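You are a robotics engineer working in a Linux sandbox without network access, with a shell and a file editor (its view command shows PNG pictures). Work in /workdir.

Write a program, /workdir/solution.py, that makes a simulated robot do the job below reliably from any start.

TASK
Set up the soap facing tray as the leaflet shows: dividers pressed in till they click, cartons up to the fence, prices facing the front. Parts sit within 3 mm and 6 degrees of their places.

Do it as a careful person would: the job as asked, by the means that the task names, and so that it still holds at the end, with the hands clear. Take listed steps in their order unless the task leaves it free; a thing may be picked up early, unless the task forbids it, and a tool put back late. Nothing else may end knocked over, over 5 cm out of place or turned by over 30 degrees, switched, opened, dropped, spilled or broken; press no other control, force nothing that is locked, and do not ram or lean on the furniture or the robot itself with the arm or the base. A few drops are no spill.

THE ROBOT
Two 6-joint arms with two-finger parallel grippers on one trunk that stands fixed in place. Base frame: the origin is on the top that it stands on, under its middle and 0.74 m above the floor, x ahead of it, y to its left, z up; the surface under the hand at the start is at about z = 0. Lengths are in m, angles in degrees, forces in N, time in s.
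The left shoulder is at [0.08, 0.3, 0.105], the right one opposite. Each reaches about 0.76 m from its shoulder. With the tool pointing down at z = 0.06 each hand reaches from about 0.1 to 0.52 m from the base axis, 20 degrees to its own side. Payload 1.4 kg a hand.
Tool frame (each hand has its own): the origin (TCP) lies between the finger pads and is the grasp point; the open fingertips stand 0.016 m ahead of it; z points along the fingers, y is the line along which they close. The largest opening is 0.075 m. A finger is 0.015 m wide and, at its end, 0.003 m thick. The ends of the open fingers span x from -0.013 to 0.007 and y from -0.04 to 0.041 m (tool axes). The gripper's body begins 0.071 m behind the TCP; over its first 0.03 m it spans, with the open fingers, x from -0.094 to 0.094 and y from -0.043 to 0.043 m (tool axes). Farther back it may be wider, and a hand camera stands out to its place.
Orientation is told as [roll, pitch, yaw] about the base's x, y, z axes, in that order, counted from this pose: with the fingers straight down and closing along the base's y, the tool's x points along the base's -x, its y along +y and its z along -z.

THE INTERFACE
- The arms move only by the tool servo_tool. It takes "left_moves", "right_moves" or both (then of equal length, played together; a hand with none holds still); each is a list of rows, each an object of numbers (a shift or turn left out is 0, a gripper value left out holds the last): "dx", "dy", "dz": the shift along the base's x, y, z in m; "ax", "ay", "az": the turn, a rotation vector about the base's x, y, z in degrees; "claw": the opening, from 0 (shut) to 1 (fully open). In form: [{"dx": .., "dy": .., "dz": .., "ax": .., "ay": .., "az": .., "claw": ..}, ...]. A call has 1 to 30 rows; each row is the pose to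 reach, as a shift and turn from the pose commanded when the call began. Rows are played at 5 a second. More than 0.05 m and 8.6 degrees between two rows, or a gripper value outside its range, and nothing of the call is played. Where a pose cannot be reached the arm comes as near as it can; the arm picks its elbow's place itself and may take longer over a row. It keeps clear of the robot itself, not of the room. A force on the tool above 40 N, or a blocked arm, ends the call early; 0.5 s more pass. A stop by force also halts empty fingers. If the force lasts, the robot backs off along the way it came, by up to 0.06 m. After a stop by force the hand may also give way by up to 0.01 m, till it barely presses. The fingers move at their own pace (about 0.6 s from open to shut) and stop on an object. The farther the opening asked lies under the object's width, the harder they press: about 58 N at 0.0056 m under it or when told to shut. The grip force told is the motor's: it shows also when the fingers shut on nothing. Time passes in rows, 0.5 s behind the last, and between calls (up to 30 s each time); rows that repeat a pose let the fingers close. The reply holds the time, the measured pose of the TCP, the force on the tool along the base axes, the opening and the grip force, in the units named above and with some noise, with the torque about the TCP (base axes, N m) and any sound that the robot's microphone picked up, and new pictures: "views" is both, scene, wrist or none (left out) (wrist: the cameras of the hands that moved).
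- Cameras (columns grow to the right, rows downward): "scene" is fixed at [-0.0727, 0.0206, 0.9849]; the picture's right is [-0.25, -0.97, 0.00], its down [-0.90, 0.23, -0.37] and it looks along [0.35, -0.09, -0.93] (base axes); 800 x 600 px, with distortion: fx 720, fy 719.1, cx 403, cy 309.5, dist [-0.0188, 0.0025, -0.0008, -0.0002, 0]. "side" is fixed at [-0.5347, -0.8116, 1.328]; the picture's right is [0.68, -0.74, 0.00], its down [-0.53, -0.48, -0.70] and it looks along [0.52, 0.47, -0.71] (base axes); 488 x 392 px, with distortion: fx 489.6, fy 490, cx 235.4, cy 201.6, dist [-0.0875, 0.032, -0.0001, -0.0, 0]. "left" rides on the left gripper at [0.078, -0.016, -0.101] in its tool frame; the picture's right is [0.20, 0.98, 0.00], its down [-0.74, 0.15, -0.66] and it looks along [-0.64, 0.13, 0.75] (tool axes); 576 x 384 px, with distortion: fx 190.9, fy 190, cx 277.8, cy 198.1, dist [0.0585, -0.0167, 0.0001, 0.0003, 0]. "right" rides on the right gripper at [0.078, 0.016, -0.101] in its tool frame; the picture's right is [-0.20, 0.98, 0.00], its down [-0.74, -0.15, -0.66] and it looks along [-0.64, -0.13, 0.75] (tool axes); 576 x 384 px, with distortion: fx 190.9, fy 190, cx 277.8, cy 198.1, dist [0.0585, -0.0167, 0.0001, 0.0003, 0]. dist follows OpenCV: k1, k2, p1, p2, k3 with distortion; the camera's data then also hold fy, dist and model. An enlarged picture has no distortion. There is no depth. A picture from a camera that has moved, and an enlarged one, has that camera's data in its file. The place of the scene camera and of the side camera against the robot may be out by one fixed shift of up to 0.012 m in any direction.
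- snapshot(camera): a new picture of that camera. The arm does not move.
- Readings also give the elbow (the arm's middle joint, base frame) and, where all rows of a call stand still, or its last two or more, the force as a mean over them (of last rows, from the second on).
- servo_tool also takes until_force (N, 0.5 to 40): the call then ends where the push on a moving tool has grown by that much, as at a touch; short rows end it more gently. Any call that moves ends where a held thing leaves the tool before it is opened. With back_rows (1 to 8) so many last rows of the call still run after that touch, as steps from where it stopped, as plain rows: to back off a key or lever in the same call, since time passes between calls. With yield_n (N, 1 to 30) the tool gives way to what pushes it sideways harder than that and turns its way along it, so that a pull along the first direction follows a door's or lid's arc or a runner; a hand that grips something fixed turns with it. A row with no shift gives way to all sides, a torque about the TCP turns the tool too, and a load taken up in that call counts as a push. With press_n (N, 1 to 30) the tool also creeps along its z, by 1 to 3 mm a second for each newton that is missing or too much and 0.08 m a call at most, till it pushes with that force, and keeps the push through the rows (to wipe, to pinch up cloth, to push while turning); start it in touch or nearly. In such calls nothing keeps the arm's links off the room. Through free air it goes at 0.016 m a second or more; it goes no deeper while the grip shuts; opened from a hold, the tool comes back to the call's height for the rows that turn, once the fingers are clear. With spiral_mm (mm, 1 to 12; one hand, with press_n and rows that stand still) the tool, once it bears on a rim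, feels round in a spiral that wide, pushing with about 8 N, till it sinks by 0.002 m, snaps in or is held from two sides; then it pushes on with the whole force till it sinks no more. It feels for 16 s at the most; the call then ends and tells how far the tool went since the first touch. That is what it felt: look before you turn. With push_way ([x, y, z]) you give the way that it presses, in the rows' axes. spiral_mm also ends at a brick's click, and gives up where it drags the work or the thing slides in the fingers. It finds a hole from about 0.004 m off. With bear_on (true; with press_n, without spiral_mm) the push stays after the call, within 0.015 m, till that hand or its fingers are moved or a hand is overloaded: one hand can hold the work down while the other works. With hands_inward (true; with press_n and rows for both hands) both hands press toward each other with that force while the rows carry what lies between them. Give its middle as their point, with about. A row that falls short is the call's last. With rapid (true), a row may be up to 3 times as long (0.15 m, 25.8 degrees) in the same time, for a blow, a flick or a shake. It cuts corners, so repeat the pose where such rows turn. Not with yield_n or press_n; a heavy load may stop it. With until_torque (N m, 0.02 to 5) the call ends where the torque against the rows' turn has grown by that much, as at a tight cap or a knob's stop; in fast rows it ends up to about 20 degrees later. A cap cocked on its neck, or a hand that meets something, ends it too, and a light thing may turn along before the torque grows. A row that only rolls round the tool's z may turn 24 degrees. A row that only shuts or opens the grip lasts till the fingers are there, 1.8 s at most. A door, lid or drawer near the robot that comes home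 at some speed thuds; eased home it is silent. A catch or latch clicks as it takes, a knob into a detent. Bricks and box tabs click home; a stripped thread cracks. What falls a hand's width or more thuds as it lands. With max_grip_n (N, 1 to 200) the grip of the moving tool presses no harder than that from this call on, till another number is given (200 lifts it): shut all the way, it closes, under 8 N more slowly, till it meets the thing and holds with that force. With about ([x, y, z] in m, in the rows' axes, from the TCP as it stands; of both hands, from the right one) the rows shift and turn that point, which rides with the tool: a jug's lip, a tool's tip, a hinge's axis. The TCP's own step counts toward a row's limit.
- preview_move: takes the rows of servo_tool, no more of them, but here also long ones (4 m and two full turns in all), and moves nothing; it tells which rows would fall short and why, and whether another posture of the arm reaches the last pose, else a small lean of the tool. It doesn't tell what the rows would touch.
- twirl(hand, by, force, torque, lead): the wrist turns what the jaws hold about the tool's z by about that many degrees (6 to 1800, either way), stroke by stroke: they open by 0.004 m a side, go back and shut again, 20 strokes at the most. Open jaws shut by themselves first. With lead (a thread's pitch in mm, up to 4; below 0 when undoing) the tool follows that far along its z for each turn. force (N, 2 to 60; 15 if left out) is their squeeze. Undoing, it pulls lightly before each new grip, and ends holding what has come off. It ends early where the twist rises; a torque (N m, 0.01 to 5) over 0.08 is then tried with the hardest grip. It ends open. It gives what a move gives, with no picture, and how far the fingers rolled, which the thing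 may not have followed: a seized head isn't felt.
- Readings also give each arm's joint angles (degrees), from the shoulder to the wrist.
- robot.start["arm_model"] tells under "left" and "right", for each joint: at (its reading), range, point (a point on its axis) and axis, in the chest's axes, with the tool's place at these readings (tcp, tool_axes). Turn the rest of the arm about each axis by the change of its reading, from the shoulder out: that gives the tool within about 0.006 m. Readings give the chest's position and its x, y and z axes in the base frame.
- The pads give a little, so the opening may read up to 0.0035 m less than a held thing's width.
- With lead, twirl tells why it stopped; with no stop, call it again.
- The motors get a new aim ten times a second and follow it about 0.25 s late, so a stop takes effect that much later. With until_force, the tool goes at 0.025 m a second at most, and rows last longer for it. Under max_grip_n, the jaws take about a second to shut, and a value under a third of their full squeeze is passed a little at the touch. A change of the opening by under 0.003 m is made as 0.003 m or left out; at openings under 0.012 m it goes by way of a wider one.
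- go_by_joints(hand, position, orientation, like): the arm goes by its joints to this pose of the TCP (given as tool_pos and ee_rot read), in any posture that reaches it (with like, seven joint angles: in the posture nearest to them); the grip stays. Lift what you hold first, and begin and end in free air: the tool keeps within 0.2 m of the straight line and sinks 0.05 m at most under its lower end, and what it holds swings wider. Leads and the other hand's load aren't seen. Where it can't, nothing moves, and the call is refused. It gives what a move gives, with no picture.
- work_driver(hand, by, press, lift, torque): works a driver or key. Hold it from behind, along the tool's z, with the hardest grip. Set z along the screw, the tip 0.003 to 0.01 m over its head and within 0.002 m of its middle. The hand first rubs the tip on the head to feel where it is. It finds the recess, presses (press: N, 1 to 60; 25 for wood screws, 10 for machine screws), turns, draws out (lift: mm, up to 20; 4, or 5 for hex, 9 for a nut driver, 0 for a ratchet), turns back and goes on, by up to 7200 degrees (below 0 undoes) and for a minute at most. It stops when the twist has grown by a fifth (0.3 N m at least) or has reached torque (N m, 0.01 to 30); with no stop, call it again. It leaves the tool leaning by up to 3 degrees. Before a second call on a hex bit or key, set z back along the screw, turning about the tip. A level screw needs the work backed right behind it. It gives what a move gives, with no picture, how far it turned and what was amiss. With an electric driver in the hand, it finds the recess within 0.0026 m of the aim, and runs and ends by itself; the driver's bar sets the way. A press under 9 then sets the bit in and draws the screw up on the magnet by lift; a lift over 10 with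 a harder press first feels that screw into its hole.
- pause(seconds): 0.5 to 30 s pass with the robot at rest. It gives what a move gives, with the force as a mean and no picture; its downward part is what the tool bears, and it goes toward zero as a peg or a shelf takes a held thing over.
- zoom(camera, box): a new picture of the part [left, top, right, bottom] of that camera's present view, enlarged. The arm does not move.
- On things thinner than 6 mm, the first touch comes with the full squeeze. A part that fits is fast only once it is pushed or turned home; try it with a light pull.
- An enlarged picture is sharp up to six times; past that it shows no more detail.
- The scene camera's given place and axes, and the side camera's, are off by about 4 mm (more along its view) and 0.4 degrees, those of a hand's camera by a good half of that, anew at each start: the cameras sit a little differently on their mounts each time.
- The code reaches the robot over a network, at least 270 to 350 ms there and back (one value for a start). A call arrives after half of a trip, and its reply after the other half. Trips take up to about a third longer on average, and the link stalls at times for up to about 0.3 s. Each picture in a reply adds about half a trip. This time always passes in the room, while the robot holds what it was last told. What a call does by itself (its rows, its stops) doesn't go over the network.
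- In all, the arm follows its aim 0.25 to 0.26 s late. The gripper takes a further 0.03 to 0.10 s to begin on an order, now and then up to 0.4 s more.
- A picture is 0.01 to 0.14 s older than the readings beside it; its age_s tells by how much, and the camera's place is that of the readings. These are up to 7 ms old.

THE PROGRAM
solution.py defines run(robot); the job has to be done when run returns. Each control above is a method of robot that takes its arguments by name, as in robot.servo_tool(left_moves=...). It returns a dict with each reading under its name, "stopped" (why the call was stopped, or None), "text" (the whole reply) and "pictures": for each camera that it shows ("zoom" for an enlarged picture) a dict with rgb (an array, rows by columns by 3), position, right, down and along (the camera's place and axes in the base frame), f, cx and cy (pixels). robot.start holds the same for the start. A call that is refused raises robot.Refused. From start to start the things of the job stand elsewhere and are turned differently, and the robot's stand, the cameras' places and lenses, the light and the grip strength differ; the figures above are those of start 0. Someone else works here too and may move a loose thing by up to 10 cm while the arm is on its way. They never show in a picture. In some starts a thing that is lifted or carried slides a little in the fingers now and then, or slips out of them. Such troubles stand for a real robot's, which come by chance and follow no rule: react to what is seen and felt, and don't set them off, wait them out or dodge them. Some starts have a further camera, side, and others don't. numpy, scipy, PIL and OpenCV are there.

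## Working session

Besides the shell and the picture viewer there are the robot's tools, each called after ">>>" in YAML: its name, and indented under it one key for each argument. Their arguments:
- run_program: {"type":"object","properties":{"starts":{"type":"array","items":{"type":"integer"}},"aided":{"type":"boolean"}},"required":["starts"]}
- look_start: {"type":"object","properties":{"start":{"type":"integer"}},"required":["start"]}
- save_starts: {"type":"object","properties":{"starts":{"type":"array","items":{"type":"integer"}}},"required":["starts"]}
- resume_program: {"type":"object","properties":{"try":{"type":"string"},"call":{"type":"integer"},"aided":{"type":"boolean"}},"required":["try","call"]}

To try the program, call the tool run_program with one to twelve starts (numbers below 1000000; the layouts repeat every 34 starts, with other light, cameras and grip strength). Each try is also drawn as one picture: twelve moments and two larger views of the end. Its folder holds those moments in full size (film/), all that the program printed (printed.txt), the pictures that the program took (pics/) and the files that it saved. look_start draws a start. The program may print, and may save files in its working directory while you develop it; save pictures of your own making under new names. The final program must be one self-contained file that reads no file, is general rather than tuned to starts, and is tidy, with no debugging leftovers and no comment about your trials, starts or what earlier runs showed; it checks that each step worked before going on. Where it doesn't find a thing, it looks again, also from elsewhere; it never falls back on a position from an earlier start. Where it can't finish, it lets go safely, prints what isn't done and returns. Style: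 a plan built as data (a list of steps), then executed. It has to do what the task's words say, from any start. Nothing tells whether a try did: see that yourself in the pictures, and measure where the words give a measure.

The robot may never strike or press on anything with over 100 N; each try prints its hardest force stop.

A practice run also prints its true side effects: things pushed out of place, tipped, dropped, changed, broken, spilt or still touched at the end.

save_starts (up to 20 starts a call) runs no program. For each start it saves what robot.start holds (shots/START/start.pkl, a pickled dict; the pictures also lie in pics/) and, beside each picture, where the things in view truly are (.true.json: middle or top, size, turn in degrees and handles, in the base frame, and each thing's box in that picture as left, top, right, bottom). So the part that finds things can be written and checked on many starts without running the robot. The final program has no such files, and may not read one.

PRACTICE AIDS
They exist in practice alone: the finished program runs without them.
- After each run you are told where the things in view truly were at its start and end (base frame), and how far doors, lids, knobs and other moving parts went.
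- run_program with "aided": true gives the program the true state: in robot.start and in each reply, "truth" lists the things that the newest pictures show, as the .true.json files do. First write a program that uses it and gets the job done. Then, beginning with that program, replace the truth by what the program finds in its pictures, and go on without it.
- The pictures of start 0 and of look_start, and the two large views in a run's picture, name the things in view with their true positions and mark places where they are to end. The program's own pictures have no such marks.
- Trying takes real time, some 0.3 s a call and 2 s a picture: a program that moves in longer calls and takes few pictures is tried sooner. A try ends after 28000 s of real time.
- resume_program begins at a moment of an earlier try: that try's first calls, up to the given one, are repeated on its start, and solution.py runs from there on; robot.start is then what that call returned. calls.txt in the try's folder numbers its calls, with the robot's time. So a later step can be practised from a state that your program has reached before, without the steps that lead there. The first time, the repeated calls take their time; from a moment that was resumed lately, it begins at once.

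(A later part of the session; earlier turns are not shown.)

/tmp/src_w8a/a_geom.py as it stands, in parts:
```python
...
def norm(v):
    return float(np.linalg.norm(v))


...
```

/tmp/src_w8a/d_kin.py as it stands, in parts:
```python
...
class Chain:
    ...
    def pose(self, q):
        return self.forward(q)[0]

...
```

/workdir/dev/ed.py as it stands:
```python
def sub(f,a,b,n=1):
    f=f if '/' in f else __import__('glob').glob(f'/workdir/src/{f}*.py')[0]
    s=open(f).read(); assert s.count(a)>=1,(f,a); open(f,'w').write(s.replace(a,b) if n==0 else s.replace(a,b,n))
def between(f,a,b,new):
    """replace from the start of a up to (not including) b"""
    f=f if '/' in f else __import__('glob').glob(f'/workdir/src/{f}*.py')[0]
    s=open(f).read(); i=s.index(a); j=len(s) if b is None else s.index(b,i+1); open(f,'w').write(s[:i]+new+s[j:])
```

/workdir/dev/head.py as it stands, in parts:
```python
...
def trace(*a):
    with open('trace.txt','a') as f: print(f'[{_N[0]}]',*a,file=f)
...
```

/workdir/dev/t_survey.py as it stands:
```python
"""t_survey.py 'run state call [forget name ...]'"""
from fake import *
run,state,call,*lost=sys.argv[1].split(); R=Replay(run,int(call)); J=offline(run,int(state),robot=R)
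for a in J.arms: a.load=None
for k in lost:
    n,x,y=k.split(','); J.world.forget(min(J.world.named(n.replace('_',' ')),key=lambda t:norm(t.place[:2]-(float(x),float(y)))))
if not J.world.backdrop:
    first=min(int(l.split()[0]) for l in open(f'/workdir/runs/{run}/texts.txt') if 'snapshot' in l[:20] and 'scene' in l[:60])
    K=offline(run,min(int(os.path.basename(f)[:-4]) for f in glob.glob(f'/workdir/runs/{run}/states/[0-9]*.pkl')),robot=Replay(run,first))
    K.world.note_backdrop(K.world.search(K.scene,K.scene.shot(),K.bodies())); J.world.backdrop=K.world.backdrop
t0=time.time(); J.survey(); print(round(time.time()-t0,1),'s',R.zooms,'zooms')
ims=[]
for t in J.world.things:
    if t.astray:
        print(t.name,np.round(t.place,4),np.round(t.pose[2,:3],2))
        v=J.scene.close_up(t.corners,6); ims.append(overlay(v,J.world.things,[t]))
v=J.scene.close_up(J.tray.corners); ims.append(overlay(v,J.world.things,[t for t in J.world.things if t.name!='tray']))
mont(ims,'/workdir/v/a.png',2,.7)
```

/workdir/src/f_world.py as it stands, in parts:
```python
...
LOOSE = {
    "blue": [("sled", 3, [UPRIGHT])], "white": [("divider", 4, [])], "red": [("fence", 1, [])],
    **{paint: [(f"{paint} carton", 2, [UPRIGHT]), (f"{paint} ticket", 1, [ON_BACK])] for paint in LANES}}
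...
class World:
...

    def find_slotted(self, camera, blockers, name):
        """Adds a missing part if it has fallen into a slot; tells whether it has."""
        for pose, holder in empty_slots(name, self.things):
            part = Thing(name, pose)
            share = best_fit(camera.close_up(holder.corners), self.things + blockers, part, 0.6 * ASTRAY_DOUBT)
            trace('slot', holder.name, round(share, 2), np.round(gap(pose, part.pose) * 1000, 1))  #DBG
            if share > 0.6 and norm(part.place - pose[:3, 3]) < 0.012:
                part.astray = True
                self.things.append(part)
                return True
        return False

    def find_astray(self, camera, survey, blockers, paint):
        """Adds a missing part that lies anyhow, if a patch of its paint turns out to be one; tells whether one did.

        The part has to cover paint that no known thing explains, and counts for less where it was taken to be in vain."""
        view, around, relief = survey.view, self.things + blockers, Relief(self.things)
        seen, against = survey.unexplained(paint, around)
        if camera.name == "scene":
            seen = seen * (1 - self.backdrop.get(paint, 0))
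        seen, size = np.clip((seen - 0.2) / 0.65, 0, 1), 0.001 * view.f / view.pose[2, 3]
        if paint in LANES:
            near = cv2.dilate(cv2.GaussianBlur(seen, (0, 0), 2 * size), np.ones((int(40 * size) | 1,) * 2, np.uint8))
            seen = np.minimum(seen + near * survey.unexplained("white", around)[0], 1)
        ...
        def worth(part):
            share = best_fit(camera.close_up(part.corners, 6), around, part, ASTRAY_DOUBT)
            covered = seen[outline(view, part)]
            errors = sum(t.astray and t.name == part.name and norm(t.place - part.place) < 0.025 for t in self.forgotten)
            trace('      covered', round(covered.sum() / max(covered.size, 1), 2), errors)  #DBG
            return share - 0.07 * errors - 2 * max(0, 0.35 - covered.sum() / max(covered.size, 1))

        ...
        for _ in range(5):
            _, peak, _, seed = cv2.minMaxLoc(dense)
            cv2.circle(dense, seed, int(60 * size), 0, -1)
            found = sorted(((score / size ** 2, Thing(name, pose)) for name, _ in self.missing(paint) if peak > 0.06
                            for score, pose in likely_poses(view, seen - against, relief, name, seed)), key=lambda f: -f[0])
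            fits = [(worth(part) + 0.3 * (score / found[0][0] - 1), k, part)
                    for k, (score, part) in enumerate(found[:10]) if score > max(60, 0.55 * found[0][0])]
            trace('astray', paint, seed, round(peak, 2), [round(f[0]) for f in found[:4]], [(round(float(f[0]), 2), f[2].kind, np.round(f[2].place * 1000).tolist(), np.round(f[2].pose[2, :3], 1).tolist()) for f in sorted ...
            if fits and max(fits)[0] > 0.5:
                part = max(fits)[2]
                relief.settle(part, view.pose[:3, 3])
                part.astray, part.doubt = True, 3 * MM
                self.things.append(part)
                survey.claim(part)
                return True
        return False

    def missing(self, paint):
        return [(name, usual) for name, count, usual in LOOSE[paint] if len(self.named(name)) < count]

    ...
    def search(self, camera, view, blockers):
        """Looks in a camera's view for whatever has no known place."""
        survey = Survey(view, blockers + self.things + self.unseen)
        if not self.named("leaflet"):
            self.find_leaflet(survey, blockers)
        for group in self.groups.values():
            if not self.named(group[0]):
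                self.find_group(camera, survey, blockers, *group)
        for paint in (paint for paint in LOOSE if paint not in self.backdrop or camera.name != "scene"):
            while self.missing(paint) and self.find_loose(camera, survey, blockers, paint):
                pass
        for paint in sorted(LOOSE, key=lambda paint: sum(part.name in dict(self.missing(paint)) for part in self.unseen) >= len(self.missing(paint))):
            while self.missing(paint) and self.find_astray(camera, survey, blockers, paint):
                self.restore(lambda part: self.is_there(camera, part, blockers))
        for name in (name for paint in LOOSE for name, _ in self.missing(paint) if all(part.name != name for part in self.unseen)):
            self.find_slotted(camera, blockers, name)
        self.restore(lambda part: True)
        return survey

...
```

```bash
cd /workdir/dev && export OMP_NUM_THREADS=1 && (for c in '017_start1 33 44' '017_start1 85 96' '017_start1 279 292' '017_start1 374 407' '017_start1 469 480'; do echo "# $c"; python t_survey.py "$c" 2>&1 | grep -E "astray|covered|Error|line|^[a-z]" | grep -v "\[\] \[\]" | cut -c1-190 | awk '/covered/{s=s" "$2; next}{print $0; if(s)print "    cov"s; s=""}'; done > /tmp/o1 &
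for c in '017_start3 112 123' '017_start3 170 182' '017_start3 206 218' '017_start3 35 46'; do echo "# $c"; python t_survey.py "$c" 2>&1 | grep -E "astray|covered|Error|line|^[a-z]" | grep -v "\[\] \[\]" | cut -c1-190 | awk '/covered/{s=s" "$2; next}{print $0; if(s)print "    cov"s; s=""}'; done > /tmp/o2; wait); cat /tmp/o1 /tmp/o2 | grep -vE "^(rack|stand|rail|tray|leaflet|blue \[|pink \[|green \[|yellow \[)"
```

```text
# 017_start1 33 44
# 017_start1 85 96
divider [0.38 0.02 0.02] [ 0.93 -0.05 -0.35]
# 017_start1 279 292
divider [0.38 0.02 0.02] [ 0.93 -0.05 -0.35]
sled [0.46 0.31 0.03] [-0.  0.  1.]
# 017_start1 374 407
astray yellow (388, 430) 0.75 [911, 911, 910, 907] [(0.99, 'ticket', [473.0, 82.0, 9.0], [-0.0, -1.0, -0.0]), (0.99, 'ticket', [473.0, 83.0, 4.0], [0.0, -1.0, 0.1]), (0.99, 'ticket', [473.0,
    cov 0.89 0.89 0.89 0.88 0.88 0.88 0.89 0.89
divider [0.38 0.02 0.02] [ 0.93 -0.05 -0.35]
sled [0.46 0.31 0.03] [-0.  0.  1.]
yellow ticket [0.47 0.08 0.01] [-0. -1. -0.]
# 017_start1 469 480
divider [0.38 0.02 0.02] [ 0.93 -0.05 -0.35]
sled [0.46 0.31 0.03] [-0.  0.  1.]
# 017_start3 112 123
astray blue (338, 236) 0.44 [2129, 2069, 2047, 1941] [(0.86, 'sled', [377.0, 47.0, 37.0], [-0.0, -0.0, 1.0]), (0.71, 'sled', [384.0, 48.0, 24.0], [0.1, 0.6, -0.8]), (0.66, 'sled', [373.0, 47
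    cov 0.96 0.93 0.97 0.98 0.94 0.95 0.95 0.92
astray white (278, 333) 0.06 [132, 131, 130, 120] [(0.47, 'divider', [250.0, 153.0, 46.0], [-0.0, 0.0, 1.0]), (0.44, 'divider', [245.0, 152.0, 51.0], [0.1, -0.6, 0.8]), (0.43, 'divider', [24
    cov 0.38 0.64 0.62 0.5 0.47 0.61
slot tray 0.34 [ 0.2 -0.4  0.2 58.3 17.8  4.3]
slot tray 0.39 [  0.3   0.1   0.2 -34.4  13.6  -0.9]
slot tray 0.2 [  0.2   3.7  -0.4 -11.7   0.6  13.9]
slot rack 0.24 [   -1.5     3.      0.2 -1087.6  2945.2   -66.9]
slot rack 0.74 [ -0.3  -0.3  -0.3 -18.9  16.9  -1. ]
sled [0.38 0.05 0.04] [-0.01 -0.    1.  ]
divider [0.25 0.16 0.03] [ 0.01 -0.02  1.  ]
# 017_start3 170 182
astray white (278, 333) 0.06 [133, 132, 131, 122] [(0.5, 'divider', [253.0, 153.0, 58.0], [0.0, 0.4, 0.9]), (0.47, 'divider', [251.0, 154.0, 47.0], [-0.0, 0.0, 1.0]), (0.42, 'divider', [248.
    cov 0.41 0.35 0.63 0.51 0.47 0.47
astray red (380, 190) 0.43 [3443, 3336, 3291, 3252] [(0.86, 'fence', [477.0, -3.0, 12.0], [-0.1, -0.9, 0.3]), (0.78, 'fence', [476.0, -3.0, 11.0], [-0.1, 1.0, -0.1]), (-0.4, 'fence', [353.0,
    cov 0.97 0.11 0.1 0.1 0.1 0.12 0.96 0.11
divider [0.25 0.15 0.06] [0.03 0.36 0.93]
fence [ 0.48 -0.    0.01] [-0.07 -0.94  0.34]
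# 017_start3 206 218
astray white (389, 220) 0.22 [477, 461, 445, 426] [(0.34, 'divider', [400.0, -31.0, 58.0], [0.2, 0.9, -0.4]), (0.23, 'divider', [401.0, -34.0, 58.0], [-0.3, -0.9, -0.4]), (0.2, 'divider', [4
    cov 0.74 0.67 0.59 0.59 0.57 0.56 0.63
astray white (278, 333) 0.06 [131, 129, 125, 119] [(0.52, 'divider', [253.0, 153.0, 58.0], [0.0, 0.4, 0.9]), (0.44, 'divider', [247.0, 153.0, 45.0], [-0.0, 0.3, 1.0]), (0.43, 'divider', [252
    cov 0.45 0.39 0.62 0.52 0.44 0.54 0.51 0.4
astray yellow (395, 220) 0.92 [2014, 2011, 1997, 1997] [(0.64, 'carton', [407.0, -43.0, 34.0], [0.2, 1.0, 0.2]), (0.63, 'carton', [407.0, -43.0, 35.0], [-0.2, -1.0, 0.2]), (0.59, 'carton', [
    cov 0.93 0.88 0.88 0.88 0.89 0.92 0.88 0.89
fence [ 0.48 -0.    0.01] [-0.07  0.99 -0.15]
divider [0.25 0.15 0.06] [0.02 0.36 0.93]
yellow carton [ 0.41 -0.04  0.03] [0.16 0.97 0.17]
# 017_start3 35 46
```

```bash
cd /workdir/dev && export OMP_NUM_THREADS=1 && python - <<'E'
from ed import *
blk='''        for name in (name for paint in LOOSE for name, _ in self.missing(paint) if all(part.name != name for part in self.unseen)):
            self.find_slotted(camera, blockers, name)
'''
sub('f_',blk,'')
sub('f_','''        for paint in sorted(LOOSE, key=lambda paint: sum(''',blk+'''        for paint in sorted(LOOSE, key=lambda paint: sum(''')
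sub('f_','if fits and max(fits)[0] > 0.5:','if fits and max(fits)[0] > 0.52:')
E
grep -h "^\[[0-9]*\] route" ../runs/017_start1/trace.txt | cut -c1-70 | head -20 | tr '\n' ';'; (for c in '017_start1 33 44 divider,0.25,-0.1' '017_start1 85 96 sled,0.5,0.32' '017_start1 279 292 fence,0.5,0' ; do echo "# $c"; python t_survey.py "$c" 2>&1 | grep -E "astray|covered|Error|line|^[a-z]" | grep -v "\[\] \[\]" | cut -c1-190 | awk '/covered/{s=s" "$2; next}{print $0; if(s)print "    cov"s; s=""}'; done > /tmp/o1 &
for c in '017_start1 469 480 green_carton,0.26,-0.18' '017_start3 170 182' '017_start3 206 218' ; do echo "# $c"; python t_survey.py "$c" 2>&1 | grep -E "astray|covered|Error|line|^[a-z]" | grep -v "\[\] \[\]" | cut -c1-190 | awk '/covered/{s=s" "$2; next}{print $0; if(s)print "    cov"s; s=""}'; done > /tmp/o2; wait); cat /tmp/o1 /tmp/o2 | grep -vE "^(rack|stand|rail|tray|leaflet|blue \[|pink \[|green \[|yellow \[)"
```

```text
[33] route 0.4 divider [0.233 0.206 0.033] [('left', [[-1.0, -0.0, -0.;[50] route 2.8 divider [0.233 0.246 0.033] [('left', [[-1.0, -0.0, -0.;[85] route 0.7 sled [0.457 0.314 0.027] [('left', [[-1.0, -0.0, -0.0],;[102] route 0.9 sled [0.466 0.241 0.027] [('left', [[0.0, 1.0, 0.0], [;[135] route 1.4 sled [0.303 0.377 0.23 ] [('left', [[-0.01, 1.0, 0.01];[158] route 2.6 sled [0.304 0.381 0.23 ] [('left', [[-0.01, 1.0, 0.01];[192] route 2.8 sled [0.306 0.378 0.232] [('left', [[-0.01, 1.0, 0.01];[208] route 1.2 sled [ 0.132 -0.031  0.027] [('right', [[-0.0, -1.0, -;[240] route 1.7 sled [ 0.298 -0.392  0.236] [('right', [[0.0, -1.0, -0;[279] route 1.2 fence [ 0.499 -0.013  0.023] [('right', [[0.0, 1.0, 0.;[301] route 3.4 fence [ 0.496 -0.028  0.02 ] [('left', [[0.0, 0.0, 1.0;[349] route 1.3 fence [ 0.315 -0.469  0.27 ] [('right', [[0.0, -1.0, 0;[374]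 route 2.2 yellow ticket [0.183 0.09  0.005] [('left', [[1.0, 0.0;[414] route 3.0 yellow ticket [0.473 0.083 0.005] [('left', [[1.0, 0.0;[469] route 0.6 green carton [ 0.264 -0.177  0.036] [('right', [[1.0, ;[486] route 0.9 green carton [ 0.398 -0.331  0.036] [('right', [[-0.0,;[520] route 0.7 green carton [ 0.354 -0.043  0.05 ] [('left', [[0.0, 1;# 017_start1 33 44 divider,0.25,-0.1
slot tray 0.42 [-2.8 -1.6  0.1 33.4  7.2  1.4]
slot tray 0.42 [ -2.3   4.6  -0.1 -22.2  -7.4   4. ]
slot tray 0.43 [  -2.4    1.8   -0.3 -235.1 3085.2  -66.3]
slot tray 0.23 [    0.3     3.2    -0.4   231.6 -3127.9   103.8]
slot rack 0.6 [ 0.1  0.4  0.1 -7.9  1.7 -2. ]
divider [0.23 0.21 0.03] [ 0.01 -0.    1.  ]
# 017_start1 85 96 sled,0.5,0.32
astray blue (472, 509) 0.42 [2093, 2081, 2054, 2052] [(1.01, 'sled', [455.0, 314.0, 30.0], [-0.0, 0.0, 1.0]), (1.01, 'sled', [456.0, 315.0, 26.0], [-0.0, 0.0, 1.0]), (1.0, 'sled', [456.0, 31
    cov 0.88 0.88 0.88 0.86 0.88 0.87 0.88 0.83
divider [0.38 0.02 0.02] [ 0.93 -0.05 -0.35]
sled [0.46 0.31 0.03] [-0.  0.  1.]
# 017_start1 279 292 fence,0.5,0
slot stand 0.19 [  3.7  -0.    0.5   0.4 -46.7   3. ]
astray red (355, 409) 0.47 [4937, 4926, 4323, 4144] [(0.87, 'fence', [495.0, -28.0, 27.0], [-0.1, -1.0, -0.1]), (0.86, 'fence', [496.0, -27.0, 18.0], [0.0, -1.0, -0.1]), (0.82, 'fence', [496
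    cov 0.12 0.12 0.11 0.98 0.98 0.97 0.91 0.9
divider [0.38 0.02 0.02] [ 0.93 -0.05 -0.35]
sled [0.46 0.31 0.03] [-0.  0.  1.]
fence [ 0.5  -0.03  0.02] [-0.05 -1.   -0.07]
# 017_start1 469 480 green_carton,0.26,-0.18
astray green (362, 267) 0.9 [1400, 1366, 1346, 1331] [(0.91, 'carton', [263.0, -185.0, 34.0], [-0.0, 0.0, 1.0]), (0.86, 'carton', [263.0, -184.0, 37.0], [0.0, -0.0, 1.0]), (0.66, 'carton', [
    cov 0.95 0.95 0.95 0.95 0.94 0.95 0.81 0.76
divider [0.38 0.02 0.02] [ 0.93 -0.05 -0.35]
sled [0.46 0.31 0.03] [-0.  0.  1.]
green carton [ 0.26 -0.18  0.04] [-0.  0.  1.]
# 017_start3 170 182
slot tray 0.33 [-0.  -0.4  0.1 55.6 -0.5  2.6]
slot tray 0.34 [ -0.1   0.2   0.1 -31.9   3.3   0.4]
slot tray 0.4 [  0.4   1.8  -0.2 -81.9  15.2   4.2]
slot rack 0.33 [ -0.7   3.3   0.6 -38.1 -23.3  -4.7]
slot rack 0.79 [ -0.3  -0.3  -0.2 -20.7  28.7  -0.5]
astray red (380, 190) 0.43 [3443, 3336, 3291, 3252] [(0.86, 'fence', [477.0, -3.0, 12.0], [-0.1, -0.9, 0.3]), (0.78, 'fence', [476.0, -3.0, 11.0], [-0.1, 1.0, -0.1]), (-0.4, 'fence', [353.0,
    cov 0.97 0.11 0.1 0.1 0.1 0.12 0.96 0.11
divider [0.25 0.16 0.03] [ 0.01 -0.03  1.  ]
fence [ 0.48 -0.    0.01] [-0.07 -0.94  0.34]
# 017_start3 206 218
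slot tray 0.37 [ 0.3 -0.6  0.2 53.5 10.   3.8]
slot tray 0.19 [ -0.   -2.2   0.2 -33.8   2.8 -52.4]
slot tray 0.37 [  0.2   1.7  -0.3 -84.    0.1   5.4]
slot rack 0.29 [   -1.1     2.8     0.2  1087.7 -2945.6    91. ]
slot rack 0.78 [ -0.3  -0.3  -0.1 -26.4  39.2   0.3]
astray yellow (395, 220) 0.92 [2014, 2011, 1997, 1997] [(0.64, 'carton', [410.0, -43.0, 29.0], [0.2, -0.9, -0.2]), (0.62, 'carton', [407.0, -43.0, 34.0], [-0.2, -1.0, 0.2]), (0.59, 'carton',
    cov 0.93 0.88 0.89 0.91 0.88 0.92 0.88 0.89
fence [ 0.48 -0.    0.01] [-0.07  0.99 -0.15]
divider [0.25 0.16 0.03] [ 0.01 -0.05  1.  ]
yellow carton [ 0.41 -0.04  0.03] [ 0.25 -0.95 -0.2 ]
```

```bash
cd /workdir/dev && export OMP_NUM_THREADS=1 && python - <<'E'
from ed import *
sub('f_','''            if share > 0.6 and norm(part.place - pose[:3, 3]) < 0.012:''','''            if share - self.distrust(part) > 0.68 and norm(part.place - pose[:3, 3]) < 0.012:''')
sub('f_','''            errors = sum(t.astray and t.name == part.name and norm(t.place - part.place) < 0.025 for t in self.forgotten)
            trace('      covered', round(covered.sum() / max(covered.size, 1), 2), errors)  #DBG
            return share - 0.07 * errors - 2''','''            return share - self.distrust(part) - 2''')
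sub('f_','''The part has to cover paint that no known thing explains, and counts for less where it was taken to be in vain."""''','''The part has to cover paint that no known thing explains."""''')
sub('f_','''    def find_slotted(''','''    def distrust(self, part):
        """How much less a match counts for each time that such a part was wrongly taken to be there."""
        return 0.07 * sum(t.astray and t.name == part.name and norm(t.place - part.place) < 0.025 for t in self.forgotten)

    def find_slotted(''')
E
awk -F']' '{n=substr($1,2)+0; if(n>=755) print}' ../runs/018_start5/trace.txt | grep -vE 'flips|seated (sled|fence|tray|.*ticket|green|yellow)|slip\?' | cut -c1-210 | tail -70
```

```text
[845] slid [-3.3  0.7  0.   0.4  2.4 49.7] [ -3.1   0.5   0.5 -17.2 -30.5   1.7]
[847] RESULT pink carton False [-3.1  0.5  0.   0.   0.   1.7]
[850]    seated pink carton 0.57 [ -0.7  -0.6 -11.2]  true [-72.    2.9  50. ] tilt 0 est-true [-0.6  0.2 -0. ]
[850]    seated pink carton 0.84 [ 0.  -0.  -0.3]  true [-69.2 -29.4  50. ] tilt 0 est-true [-0.3 -0.  -0. ]
[850] ===== ('green carton', (0, 3.4, 50)) 1 1867
[850] route 1.5 green carton [ 0.396 -0.253  0.036] [('right', [[1.0, 0.0, 0.0], [0.0, -0.64, -0.77], [0.0, 0.0, 0.03]])] last  
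[852] look r OK car:0.81/272 hand [-0.6  1.4 -0.   0.5  0.1  0.1] part [ 1.6 -0.2 -0.  -0.3 -0.1 -0.1]  true [338.6  -2.   36. ] tilt 0 est-true [ 0.4  1.8 -0. ]
[852] made out False [ 1.6 -0.2 -0.  -4.8 -1.7 -1.1]
[854] look r OK car:0.68/272 hand [-0.4  0.3 -0.9  0.   0.2  0. ] part [ 0.  -0.2  0.1 -0.  -0.   0.2]  true [338.6  -2.   36. ] tilt 0 est-true [0.6 1.8 0.1]
[855]    trim False 0.78 [ 0.    0.    0.    0.   -0.48 -1.06] [ 16.78  -4.07 122.25  29.09 116.75  31.24]
[856]    trim False 1.68 [-0.79  0.    0.    0.26 -1.4   0.  ] [ 17.09  -2.09 126.66  22.81 116.73  31.22]
[857]    trim False 1.43 [ 0.    0.    0.   -0.25  0.    0.6 ] [ 16.51  -2.17 126.81  23.22 115.91  31.18]
[857] at grasp [  1.3   0.7  -0.   -5.9 -12.    1.5]
[858] closed 0.0498 0.05
[862] look r OK sle:0.91/71 div:1.00/24 div:1.00/48 sle:0.78/75 tra:0.89/74 car:0.89/221 hand [-1.1  0.6 -0.9  0.2  0.2 -0.1] grip [-1.  -0.2 -1.1  0.1  0.7 -0.1]  true [ -1.4   9.1 147. ] tilt 1 est-true [0.  
[863]    trim False 10.09 [ 0.   -1.04  0.   -0.38 -0.19 -0.23] [ 56.26  41.86  42.16  70.91 122.35  45.51]
[864]    trim False 1.11 [0.36 0.   0.   0.39 1.02 0.32] [ 56.29  41.09  42.01  70.23 122.26  45.24]
[865] descent (0.01, 0.062) [-1.3  1.  -0.3 -3.5 -0.8  1.1] [3.6 7.1 1.6]
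[866] descent (0.007, 0.034) [-0.1 -0.5 -0.4 -5.7  6.  -0.2] [ 7.  10.8  2.4]
[867] descent (0.006, 0.008) [-0.3 -0.6  0.2  3.4 -2.3 -2.6] [ 7.2 11.   0.7]
[868] look r OK car:0.90/118 sle:0.00/2 div:0.28/20 div:0.64/42 tra:0.73/47 car:0.76/35 hand [ 0.3  0.2 -2.  -0.   0.2 -0. ] grip [-0.9 -0.4 -1.1  0.   0.2 -0. ]  true [ 0.5  7.  56. ] tilt 0 est-true [-0.2  1.
[868]    trim False 2.73 [ 0.38 -0.38  0.    0.82  0.    0.93] [ 57.01  35.82  70.53  47.52 122.72  46.15]
[869]    trim False 2.51 [0.64 0.   0.   0.   1.4  0.49] [ 57.21  35.62  70.62  48.15 122.67  46.88]
[870]    trim False 2.22 [0.   0.   0.   0.   0.41 0.22] [ 57.8   35.73  70.48  48.3  123.71  47.41]
[871]    trim False 1.68 [0.24 0.   0.   0.   0.22 0.  ] [ 57.7   35.71  70.47  48.37 124.13  47.67]
[872]    trim False 1.48 [ 0.    0.    0.    0.    0.   -0.14] [ 58.    35.69  70.54  48.29 124.5   47.8 ]
[872]    trim True 1.03 [ 0.    0.    0.    0.   -0.24 -0.57] [ 58.    35.69  70.54  48.29 124.5   47.8 ]
[873]    trim True 0.38 [0. 0. 0. 0. 0. 0.] [ 57.9   35.64  70.56  48.3  124.1   47.49]
[874] dropped 0 0.38 [  1.8   1.1   3.3  -8.9 -17.9 -11.7] [-1.1 -2.9  0.5]
[877] pushed [  4.4   1.1   1.7 -12.2 -27.  -13.4] [ 5.4 10.7  0.7]
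[878]    trim False 5.64 [ 0.   -0.3   0.    0.93 -1.11  0.  ] [ 57.77  36.29  70.93  47.   124.72  46.96]
[879]    trim False 2.5 [ 0.    0.3   0.    0.37 -0.4   0.  ] [ 57.82  35.74  70.91  47.58 124.18  46.99]
[880]    trim False 1.27 [ 0.    0.    0.    0.   -0.41 -0.52] [ 57.89  35.87  71.06  47.71 124.24  46.96]
[881]    trim False 1.52 [0.   0.   0.   0.44 0.   1.49] [ 57.82  35.73  71.3   47.3  123.91  45.98]
[882]    trim False 2.73 [ 0.    0.    0.    0.   -0.83 -1.64] [ 57.81  35.84  71.18  47.38 124.31  47.3 ]
[883]    trim False 2.09 [0.   0.   0.   0.6  0.   1.33] [ 57.81  35.85  71.36  46.94 123.77  45.65]
[883] slid [  0.9  -4.4   1.3 -26.2  13.9 -11.6] [  1.1  -1.2   1.7 -15.   18.3  14.2]
[885] RESULT green carton False [ 1.1 -1.2  0.   0.  -0.  14.2]
[889]    seated pink carton 0.57 [-0.  -0.  -0.2]  true [-72.    2.9  50. ] tilt 0 est-true [-0.6  0.2 -0. ]
[889]    seated pink carton 0.84 [-0.   0.   0.6]  true [-69.1 -29.4  50. ] tilt 0 est-true [-0.3 -0.  -0. ]
[889] ===== ('yellow carton', (70, 3.4, 50)) 1 1957
[889] route 1.0 yellow carton [ 0.459 -0.093  0.036] [('right', [[1.0, 0.0, 0.0], [0.0, -0.5, -0.87], [0.0, 0.0, 0.03]])] last  
[892] look r OK tra:0.79/259 div:0.74/81 sle:0.83/56 div:0.59/27 car:0.87/235 hand [ 1.7 -3.1  0.2 -0.4 -0.4 -0.3] part [ 0.9  0.7 -0.3  0.2 -0.1  0.1]  true [183.3  71.8  36. ] tilt 0 est-true [-0.7  1.3 -0.3]
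[892] made out False [ 0.9  0.7 -0.3  2.8 -2.5  2.3]
[894] look r OK tra:0.89/219 div:0.78/93 sle:0.82/47 div:0.53/22 car:0.85/213 hand [-0.6  1.3 -0.1  0.  -0.1  0.3] part [ 0.3  0.2 -0.1  0.  -0.1 -0.2]  true [183.3  71.8  36. ] tilt 0 est-true [-1.   1.6 -0.4]
[895]    trim False 1.03 [ 0.    0.    0.   -0.29  0.    0.82] [ 24.92  25.4   83.24  45.84  77.76 -26.54]
[896]    trim False 0.47 [ 0.    0.    0.    0.    0.   -0.49] [ 24.96  26.14  88.48  39.51  77.56 -26.15]
[896] at grasp [ 0.4 -0.2  0.2 -0.4  2.5  2.3]
[897] closed 0.0498 0.05
[901] look r OK sle:0.90/87 div:1.00/32 div:1.00/50 sle:0.00/12 tra:0.97/133 car:0.89/257 hand [-0.7  0.4 -0.3  0.2  0.2 -0.1] grip [-1.  -0.1  0.1 -0.1  0.4 -0. ]  true [ 67.9  10.4 144. ] tilt 1 est-true [0.2
[902]    trim False 5.88 [ 0.   -0.68  0.    0.    0.17 -0.37] [ 48.01  32.26  55.    70.86 113.08  40.37]
[903]    trim False 1.6 [0.48 0.   0.   0.   1.19 0.12] [ 47.92  31.81  54.9   71.   113.08  40.31]
[904]    trim False 1.66 [ 0.    0.    0.    0.    0.21 -0.32] [ 48.5   31.9   54.79  71.09 114.35  40.87]
[905]    trim False 2.29 [-0.46 -0.31  0.    0.   -1.21 -0.59] [ 48.49  31.86  55.    70.94 114.53  40.78]
[906]    trim False 0.53 [0.   0.   0.   0.   0.23 0.  ] [ 48.09  31.37  55.34  70.71 113.23  40.27]
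[907] descent (0.01, 0.062) [-1.2  0.3  1.   1.1 -1.1  1.1] [2.8 3.7 1.1]
[908] descent (0.007, 0.034) [-0.6  0.2 -0.9 -3.7 -3.3  3.5] [4.5 5.2 1.4]
[909] descent (0.006, 0.008) [ 1.4 -0.7  0.6 -1.3 -1.6 -1.7] [-0.4  0.5  1.4]
[910] look r OK car:0.85/153 sle:0.00/1 div:0.78/25 div:0.79/54 tra:0.81/81 car:0.97/51 hand [-1.4  0.9 -1.1 -0.   0.  -0. ] grip [-0.9 -0.1 -0.2 -0.   0.5  0.1]  true [69.7  7.3 58. ] tilt 0 est-true [-0.3  2.
[910]    trim False 3.45 [0.38 0.   0.   1.1  0.   1.02] [ 48.37  28.71  78.88  50.1  113.41  40.45]
[911]    trim False 1.5 [ 0.    0.    0.    0.   -0.28  0.  ] [ 48.61  28.6   79.1   50.94 113.42  41.34]
[912]    trim False 1.42 [ 0.    0.    0.    0.   -0.12  0.  ] [ 48.61  28.6   79.11  50.94 113.28  41.34]
[913]    trim False 1.42 [ 0.    0.    0.    0.   -0.12  0.  ] [ 48.61  28.6   79.11  50.94 113.28  41.34]
[914]    trim False 1.47 [0.   0.   0.   0.   0.   0.21] [ 48.61  28.56  79.19  50.85 113.24  41.24]
[914]    trim True 0.69 [ 0.    0.    0.   -0.19 -0.15 -0.46] [ 48.61  28.56  79.19  50.85 113.24  41.24]
[915] dropped 0 0.69 [  0.5  -0.1  -0.  -14.7  22.3  -9.3] [-0.6 -3.3  0.1]
[916] slid [  0.1  -0.5   0.5  21.6  11.7 -10.2] [  0.1  -0.5   0.5  21.6  11.7 -10.2]
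[918] RESULT yellow carton False [  0.1  -0.5   0.   -0.    0.  -10.2]
[923]    seated pink carton 0.56 [0.  0.  0.3]  true [-72.    2.9  50. ] tilt 0 est-true [-0.6  0.3 -0. ]
[923]    seated pink carton 0.84 [ 0.  -0.1 -0.5]  true [-69.1 -29.4  50. ] tilt 0 est-true [-0.3  0.  -0. ]
```

```bash
cd /workdir/dev; awk -F']' '{n=substr($1,2)+0; if(n>=770 && n<=846) print}' ../runs/018_start5/trace.txt | grep -vE 'flips|seated (sled|fence|tray|.*ticket|green|yellow)|slip\?|made out|closed' | sed -E 's/(sle|div|tra|fen|tic):[0-9./]+ //g' | cut -c1-190
```

```text
[771] look l OK rai:0.56/346 car:0.73/263 hand [-0.2  0.8 -0.1  0.1  0.2  0.1] part [-0.5 -0.1  0.   0.1 -0.   0.2]  true [  -3.7 -217.2   36. ] tilt 0 est-true [ 0.5 -2.4  0.1]
[772]    trim False 0.37 [ 0.   -0.17  0.    0.    0.    0.  ] [ 68.54  -6.32 116.18  56.97  82.93 -24.75]
[773]    trim False 1.3 [ 0.    0.32  0.   -0.27  0.33  0.  ] [ 68.74  -5.92 121.81  50.53  82.83 -24.42]
[773] at grasp [ 1.2 -0.5 -1.2  4.3 -1.2  0.4]
[778] look l OK car:0.79/258 hand [-1.4 -1.4 -0.3  0.   0.2 -0.3] grip [-0.4  0.2 -0.9 -0.5 -0.6 -0.1]  true [-68.4  11.6 145. ] tilt 0 est-true [ 0.4  1.2 -0.6]
[778]    trim False 1.37 [-0.62  0.    0.    0.   -0.6  -0.56] [23.02 18.09 71.53 78.72 92.17 22.15]
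[779] descent (0.01, 0.062) [ 0.6 -0.2 -2.7  4.7  4.7  4.5] [ 4.3 -2.7  1.1]
[780] descent (0.007, 0.034) [-1.  -2.6 -0.2 -0.5  2.9 -9.8] [ 4.6 -1.9  0.4]
[781] descent (0.006, 0.008) [ 0.2  1.5 -0.4  1.   0.3  6.6] [ 2.2 -1.2  1. ]
[782] look l OK car:0.91/163 car:0.67/96 hand [-0.2  0.1  0.1 -0.   0.  -0.2] grip [-0.1  0.1 -0.6 -0.2  0.2 -0.1]  true [-71.6   8.8  59. ] tilt 1 est-true [ 0.4  0.1 -1.7]
[782]    trim False 2.78 [ 0.75 -2.68  3.63 -2.8   0.5   0.58] [22.64 16.21 93.88 58.49 91.67 22.13]
[783]    trim False 1.53 [ 0.   -0.21  0.   -0.14  0.45  0.3 ] [23.57 13.62 97.57 55.74 91.96 22.57]
[784]    trim False 1.32 [ 0.   -0.15  0.    0.   -0.15  0.22] [23.57 13.5  97.65 55.48 92.54 22.63]
[785]    trim False 0.96 [0. 0. 0. 0. 0. 0.] [23.51 13.47 97.67 55.47 92.28 22.87]
[785]    trim True 0.26 [ 0.    0.    0.    0.    0.   -0.13] [23.51 13.47 97.67 55.47 92.28 22.87]
[786] dropped 0 0.26 [-0.1 -0.1 -1.4  3.2 -0.5 -1. ] [-2.9  2.2 -0.6]
[787] slid [ 0.1 -0.2 -0.9  0.8  3.1 -1. ] [ 0.1 -0.2 -0.9  0.8  3.1 -1. ]
[789] RESULT pink carton False [ 0.1 -0.2  0.  -0.  -0.  -1. ]
[792]    seated pink carton 0.55 [-0.   2.   2.8]  true [-71.9   3.9  50. ] tilt 0 est-true [-0.1 -0.6 -0. ]
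[792]    seated pink carton 0.82 [ 0.1  0.  -4.5]  true [-69.1 -29.4  50. ] tilt 0 est-true [-0.3 -0.1 -0. ]
[792] ===== ('pink carton', (-70, 3.4, 50)) 3 1727
[792] route 0.4 pink carton [0.373 0.157 0.05 ] [('left', [[-1.0, -0.0, -0.0], [0.0, 0.17, -0.98], [0.0, -0.0, 0.03]])] last in place 
[794] look l OK car:0.85/170 car:0.50/108 hand [ 0.5  1.5  0.1 -0.1  0.   0.4] part [-0.  -0.5  0.1  0.1 -0.   0.1]  true [-71.9   3.9  50. ] tilt 0 est-true [ 0.4 -0.7  0.1]
[795] look l OK car:0.87/171 car:0.56/108 hand [ 0.3 -0.1  0.  -0.2  0.   0.1] part [ 0.1 -0.2 -0.2  0.  -0.   0.2]  true [-71.9   3.9  50. ] tilt 0 est-true [ 0.6 -0.6 -0.1]
[796]    trim False 0.73 [0.   0.19 0.   0.   0.   0.79] [23.55 14.09 91.31 62.66 92.63 22.93]
[797]    trim False 0.85 [0.   0.   0.   0.   0.   0.91] [23.67 14.75 97.09 56.22 92.86 22.95]
[797] at grasp [-0.  -0.8 -0.  -2.8  1.2  0.8]
[799]    trim False 3.42 [ 0.    0.    0.   -0.21 -0.86 -0.33] [23.39 14.83 96.97 56.21 92.75 22.87]
[800]    trim False 2.99 [ 0.   0.   0.  -0.2 -0.7  0. ] [23.32 14.75 97.06 56.1  92.44 22.3 ]
[801]    trim False 2.59 [ 0.    0.    0.   -0.17 -0.49  0.36] [23.25 14.78 97.   56.13 92.16 22.04]
[802]    trim False 2.45 [ 0.    0.    0.    0.   -0.44  0.58] [22.96 14.76 97.01 56.1  91.8  22.25]
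[803]    trim False 2.05 [ 0.    0.    0.    0.   -0.38  0.3 ] [22.82 14.74 97.03 56.08 91.52 22.41]
[804]    trim False 2.16 [ 0.    0.    0.    0.   -0.47  0.  ] [22.65 14.75 97.02 56.1  91.32 22.55]
[804] slid [-3.1  0.5  0.5  0.6  2.8  9. ] [ -2.6   0.7   1.   -8.4 -19.8  12.5]
[806] RESULT pink carton False [-2.6  0.7  0.   0.   0.  12.5]
[809]    seated pink carton 0.56 [-0.5 -0.9  0.1]  true [-71.9   3.9  50. ] tilt 0 est-true [ 0.1 -0.4 -0. ]
[809]    seated pink carton 0.83 [ 0.   0.  -1.4]  true [-69.1 -29.4  50. ] tilt 0 est-true [-0.3 -0.1 -0. ]
[809] ===== ('pink carton', (-70, 3.4, 50)) 4 1774
[809] route 0.4 pink carton [0.373 0.157 0.05 ] [('left', [[-1.0, -0.0, -0.0], [0.0, 0.17, -0.98], [0.0, -0.0, 0.03]])] last in place 
[811] look l OK car:0.88/170 car:0.51/109 hand [ 0.1  0.3 -0.2 -0.1  0.1  0.1] part [ 0.  -0.3  0.   0.   0.   0.2]  true [-71.9   3.9  50. ] tilt 0 est-true [ 0.4 -0.4  0. ]
[813] look l OK car:0.86/169 car:0.43/108 hand [-0.2 -0.3 -0.9 -0.   0.1 -0. ] part [ 0.2 -0.  -0.1  0.  -0.   0.2]  true [-71.9   3.9  50. ] tilt 0 est-true [ 0.4 -0.2 -0.1]
[814]    trim False 1.63 [ 0.    0.    0.   -0.33 -0.4   0.  ] [23.21 14.05 91.44 62.7  92.46 23.39]
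[815]    trim False 1.36 [ 0.    0.    0.    0.   -0.69 -0.57] [23.01 14.05 91.44 62.26 92.19 23.27]
[816]    trim False 1.7 [0.   0.   0.   0.   0.   1.65] [22.89 14.01 91.64 62.23 91.56 22.19]
[817]    trim False 1.77 [ 0.    0.    0.    0.   -0.51  0.  ] [22.65 14.09 91.58 62.32 91.58 23.92]
[818]    trim False 1.77 [ 0.   -0.19  0.   -0.36 -0.48 -0.66] [22.52 14.05 91.71 62.47 91.11 23.83]
[819]    trim False 1.6 [ 0.    0.    0.    0.   -0.45  0.  ] [22.25 13.91 91.68 62.12 90.52 23.04]
[820]    trim False 1.56 [ 0.    0.    0.    0.   -0.28  0.29] [22.12 13.89 91.79 62.09 90.18 23.13]
[821]    trim False 0.53 [0.   0.   0.   0.   0.   0.34] [23.39 14.28 97.38 55.97 92.49 23.81]
[821] at grasp [ 0.4 -0.3 -0.4  6.2  2.6 -2.6]
[823]    trim False 3.77 [ 0.    0.    0.    0.   -1.01 -0.57] [23.18 14.28 97.35 55.9  92.75 23.79]
[824]    trim False 3.06 [ 0.   0.   0.   0.  -0.7  0. ] [22.97 14.3  97.35 55.89 92.17 23.21]
[825]    trim False 2.4 [ 0.    0.    0.    0.   -0.62 -0.37] [22.87 14.3  97.32 55.89 91.85 23.21]
[826]    trim False 2.71 [ 0.    0.    0.    0.   -0.61  0.  ] [22.65 14.28 97.35 55.87 91.54 22.8 ]
[827]    trim False 2.52 [ 0.    0.    0.    0.   -0.55  0.  ] [22.4  14.2  97.4  55.84 91.12 22.76]
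[828]    trim False 2.22 [1.75 0.   0.   0.   2.38 0.81] [22.15 14.23 97.37 55.87 90.67 22.73]
[828] slid [-3.3  1.3  0.4  2.1 -2.5 25.6] [ -3.    0.9   1.1 -13.2 -32.5  19.5]
[830] RESULT pink carton False [-3.   0.9  0.   0.   0.  19.5]
[833]    seated pink carton 0.57 [-0.9 -0.6 12.9]  true [-71.9   3.9  50. ] tilt 0 est-true [-0.6 -0.5 -0. ]
[833]    seated pink carton 0.84 [ 0.1 -0.   2.3]  true [-69.1 -29.4  50. ] tilt 0 est-true [-0.3 -0.  -0. ]
[833] ===== ('pink carton', (-70, 3.4, 50)) 5 1823
[833] route 0.4 pink carton [0.373 0.158 0.05 ] [('left', [[-1.0, -0.0, -0.0], [0.0, 0.17, -0.98], [0.0, -0.0, 0.03]])] last in place 
[835] look l OK car:0.87/171 car:0.45/108 hand [ 0.3  0.6  1.  -0.1 -0.1  0.2] part [ 0.2 -0.4 -0.1  0.  -0.   0.3]  true [-71.9   3.9  50. ] tilt 0 est-true [-0.2 -0.4 -0.1]
[836] look l OK car:0.87/171 car:0.45/108 hand [ 0.1  0.   0.  -0.1 -0.   0. ] part [ 0.   0.   0.   0.  -0.   0.2]  true [-71.9   3.9  50. ] tilt 0 est-true [-0.2 -0.4 -0.1]
[837]    trim False 0.78 [0.   0.   0.   0.   0.   0.86] [23.53 14.   91.74 62.37 93.13 24.66]
[838]    trim False 1.19 [0.   0.   0.   0.28 0.   0.  ] [23.62 14.84 96.84 56.41 93.14 25.15]
[838] at grasp [-1.1  0.4 -0.6  0.7  1.4 -5. ]
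[840]    trim False 4.25 [ 0.    0.    0.   -0.36 -1.42 -2.59] [23.34 15.01 96.96 56.34 93.13 25.09]
[841]    trim False 3.65 [ 0.    0.    0.   -0.31 -0.8   0.  ] [23.1  15.05 96.95 56.24 92.18 22.22]
[842]    trim False 3.6 [ 0.    0.    0.   -0.29 -0.79  0.  ] [22.95 15.08 96.87 56.3  91.94 22.17]
[843]    trim False 3.0 [ 0.    0.    0.   -0.27 -0.64  0.  ] [22.77 15.04 96.93 56.23 91.52 22.1 ]
[844]    trim False 2.31 [ 0.    0.    0.   -0.22 -0.48  0.  ] [22.44 15.05 96.9  56.2  90.84 21.88]
[845]    trim False 2.07 [ 0.    0.    0.   -0.2  -0.43  0.  ] [22.25 15.07 96.9  56.16 90.46 21.6 ]
[845] slid [-3.3  0.7  0.   0.4  2.4 49.7] [ -3.1   0.5   0.5 -17.2 -30.5   1.7]
```

```bash
cd /workdir/runs; for d in 015_start0 016_start8 018_start5 018_start7 015_start8 016_start7; do echo "## $d"; awk '/=====/{step=$0} /route.*in place/{print "INPLACE", substr(step,1,50)} /slid /{print}' $d/trace.txt | cut -c1-110 | awk '/INPLACE/{print; getline; print}' ; done; cd ../dev; cat t_seated.py; python t_seated.py 018 2>&1 | tail -30
```

```text
## 015_start0
INPLACE [446] ===== ('sled', (-70, -21, 37)) 3 777
INPLACE [830] ===== ('green ticket', (0, -49.4, 40)) 2 140
## 016_start8
INPLACE [580] ===== ('sled', (0, -21, 37)) 2 895
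[593] slid [  0.2  -5.8   1.8 -22.2  -0.4  -6.8] [ -0.4  -0.5   2.8 -19.7 -23.6  -5.6]
INPLACE [718] ===== ('yellow ticket', (70, -49.4, 40)) 3 1
[733] slid [ 4.5 -0.   0.   3.5 -1.7 -1.8] [ 2.2 -0.4  0.3  9.   8.7 -1.1]
INPLACE [834] ===== ('yellow carton', (70, -28, 50)) 2 135
[852] slid [ 2.6  0.3  0.2  0.6 -2.  -3.7] [2.4 0.4 0.2 0.6 1.4 1.5]
INPLACE [859] ===== ('yellow carton', (70, -28, 50)) 3 138
[872] slid [ 2.2  2.3  0.3 -0.1 -0.9  2.2] [ 0.6  0.4  0.3 -1.5  6.1  4.6]
## 018_start5
INPLACE [241] ===== ('sled', (70, -21, 37)) 2 473
[253] slid [ 0.2 -1.6 -0.7 -0.1  4.4  1.7] [ 0.1 -0.  -1.2  6.4  5.6  2.5]
INPLACE [577] ===== ('yellow ticket', (70, -49.4, 40)) 2 1
[590] slid [ -3.1  -0.4   0.3  -5.2   2.  -17.5] [ -0.9  -0.1   0.9 -16.4 -16.6 -20.7]
INPLACE [624] ===== ('pink carton', (-70, -28, 50)) 2 1374
[633] slid [ 0.1  1.5  0.1 -2.6 -6.6  5.3] [ 0.6  0.7  0.3 -3.6 -4.4 -3.7]
INPLACE [638] ===== ('pink carton', (-70, -28, 50)) 3 1402
[653] slid [ 0.5  1.   0.4 -1.8 -7.  -1.6] [ 0.2  0.2  0.7 -1.5 -1.8  4.6]
INPLACE [720] ===== ('yellow carton', (70, -28, 50)) 2 157
[732] slid [  1.    1.2  -0.1   6.    1.6 -13. ] [ 0.6  0.1 -0.   5.3  3.5  1. ]
INPLACE [792] ===== ('pink carton', (-70, 3.4, 50)) 3 1727
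[804] slid [-3.1  0.5  0.5  0.6  2.8  9. ] [ -2.6   0.7   1.   -8.4 -19.8  12.5]
INPLACE [809] ===== ('pink carton', (-70, 3.4, 50)) 4 1774
[828] slid [-3.3  1.3  0.4  2.1 -2.5 25.6] [ -3.    0.9   1.1 -13.2 -32.5  19.5]
INPLACE [833] ===== ('pink carton', (-70, 3.4, 50)) 5 1823
[845] slid [-3.3  0.7  0.   0.4  2.4 49.7] [ -3.1   0.5   0.5 -17.2 -30.5   1.7]
## 018_start7
INPLACE [244] ===== ('sled', (0, -21, 37)) 2 479
[253] slid [-1.3  0.5  0.5 -2.9 -1.9 -8.5] [-1.3  0.5  0.5 -2.9 -1.9 -8.5]
## 015_start8
INPLACE [73] ===== ('divider', (105, 3.4, 33)) 2 162
INPLACE [227] ===== ('sled', (70, -21, 37)) 2 438
## 016_start7
INPLACE [487] ===== ('sled', (70, -21, 37)) 3 660
[497] slid [ 0.8  2.4  0.3  0.7 -1.3 -4.2] [ 0.7  0.9  0.8 -6.2  0.2 -5.2]
INPLACE [643] ===== ('pink ticket', (-70, -49.4, 40)) 4 97
[654] slid [-1.2  0.5  0.3  4.2  1.4 -0.1] [-0.4  0.5  0.   6.1 -2.1  3.6]
import re,sys,glob,numpy as np,collections
np.set_printoptions(precision=1,suppress=True,linewidth=200)
for pat in sys.argv[1:]:
  for d in sorted(glob.glob(f'/workdir/runs/{pat}*')):
    S=collections.defaultdict(list)
    for l in open(d+'/trace.txt'):
        m=re.search(r'seated (.*?) ([\d.]+) \[.*true \[(.*?)\] tilt (\d+) est-true \[(.*?)\]',l)
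        if m:
            t,e=(np.array(m[k].split(),float) for k in(3,5)); S[m[1].split()[-1]].append(np.r_[e,float(m[2]),t])
    for k,v in S.items():
        v=np.array(v); print(d[-10:],k,len(v),'err mean',v[:,:2].mean(0),'min',v[:,:2].min(0),'max',v[:,:2].max(0),'share',np.round(np.percentile(v[:,3],[0,10,50]),2)*100)
018_start5 sled 64 err mean [-0.1 -0.3] min [-0.4 -0.7] max [0.2 0.2] share [83. 88. 94.]
018_start5 fence 18 err mean [ 0.  -0.2] min [-0.2 -0.4] max [0.4 0.5] share [92. 94. 98.]
018_start5 ticket 41 err mean [-0.2  0.2] min [-0.7 -0.5] max [0.8 0.7] share [68. 80. 84.]
018_start5 carton 41 err mean [-0.4 -0.1] min [-0.9 -0.6] max [0.1 0.5] share [55. 57. 75.]
018_start7 sled 61 err mean [-0.3 -0.1] min [-0.9 -1.1] max [0.1 0.8] share [61. 63. 69.]
018_start7 fence 17 err mean [-0.4  0.5] min [-0.8  0.3] max [-0.   0.6] share [76. 77. 90.]
018_start7 ticket 27 err mean [-0.7  0.6] min [-0.9  0.2] max [-0.6  1. ] share [64. 66. 82.]
```

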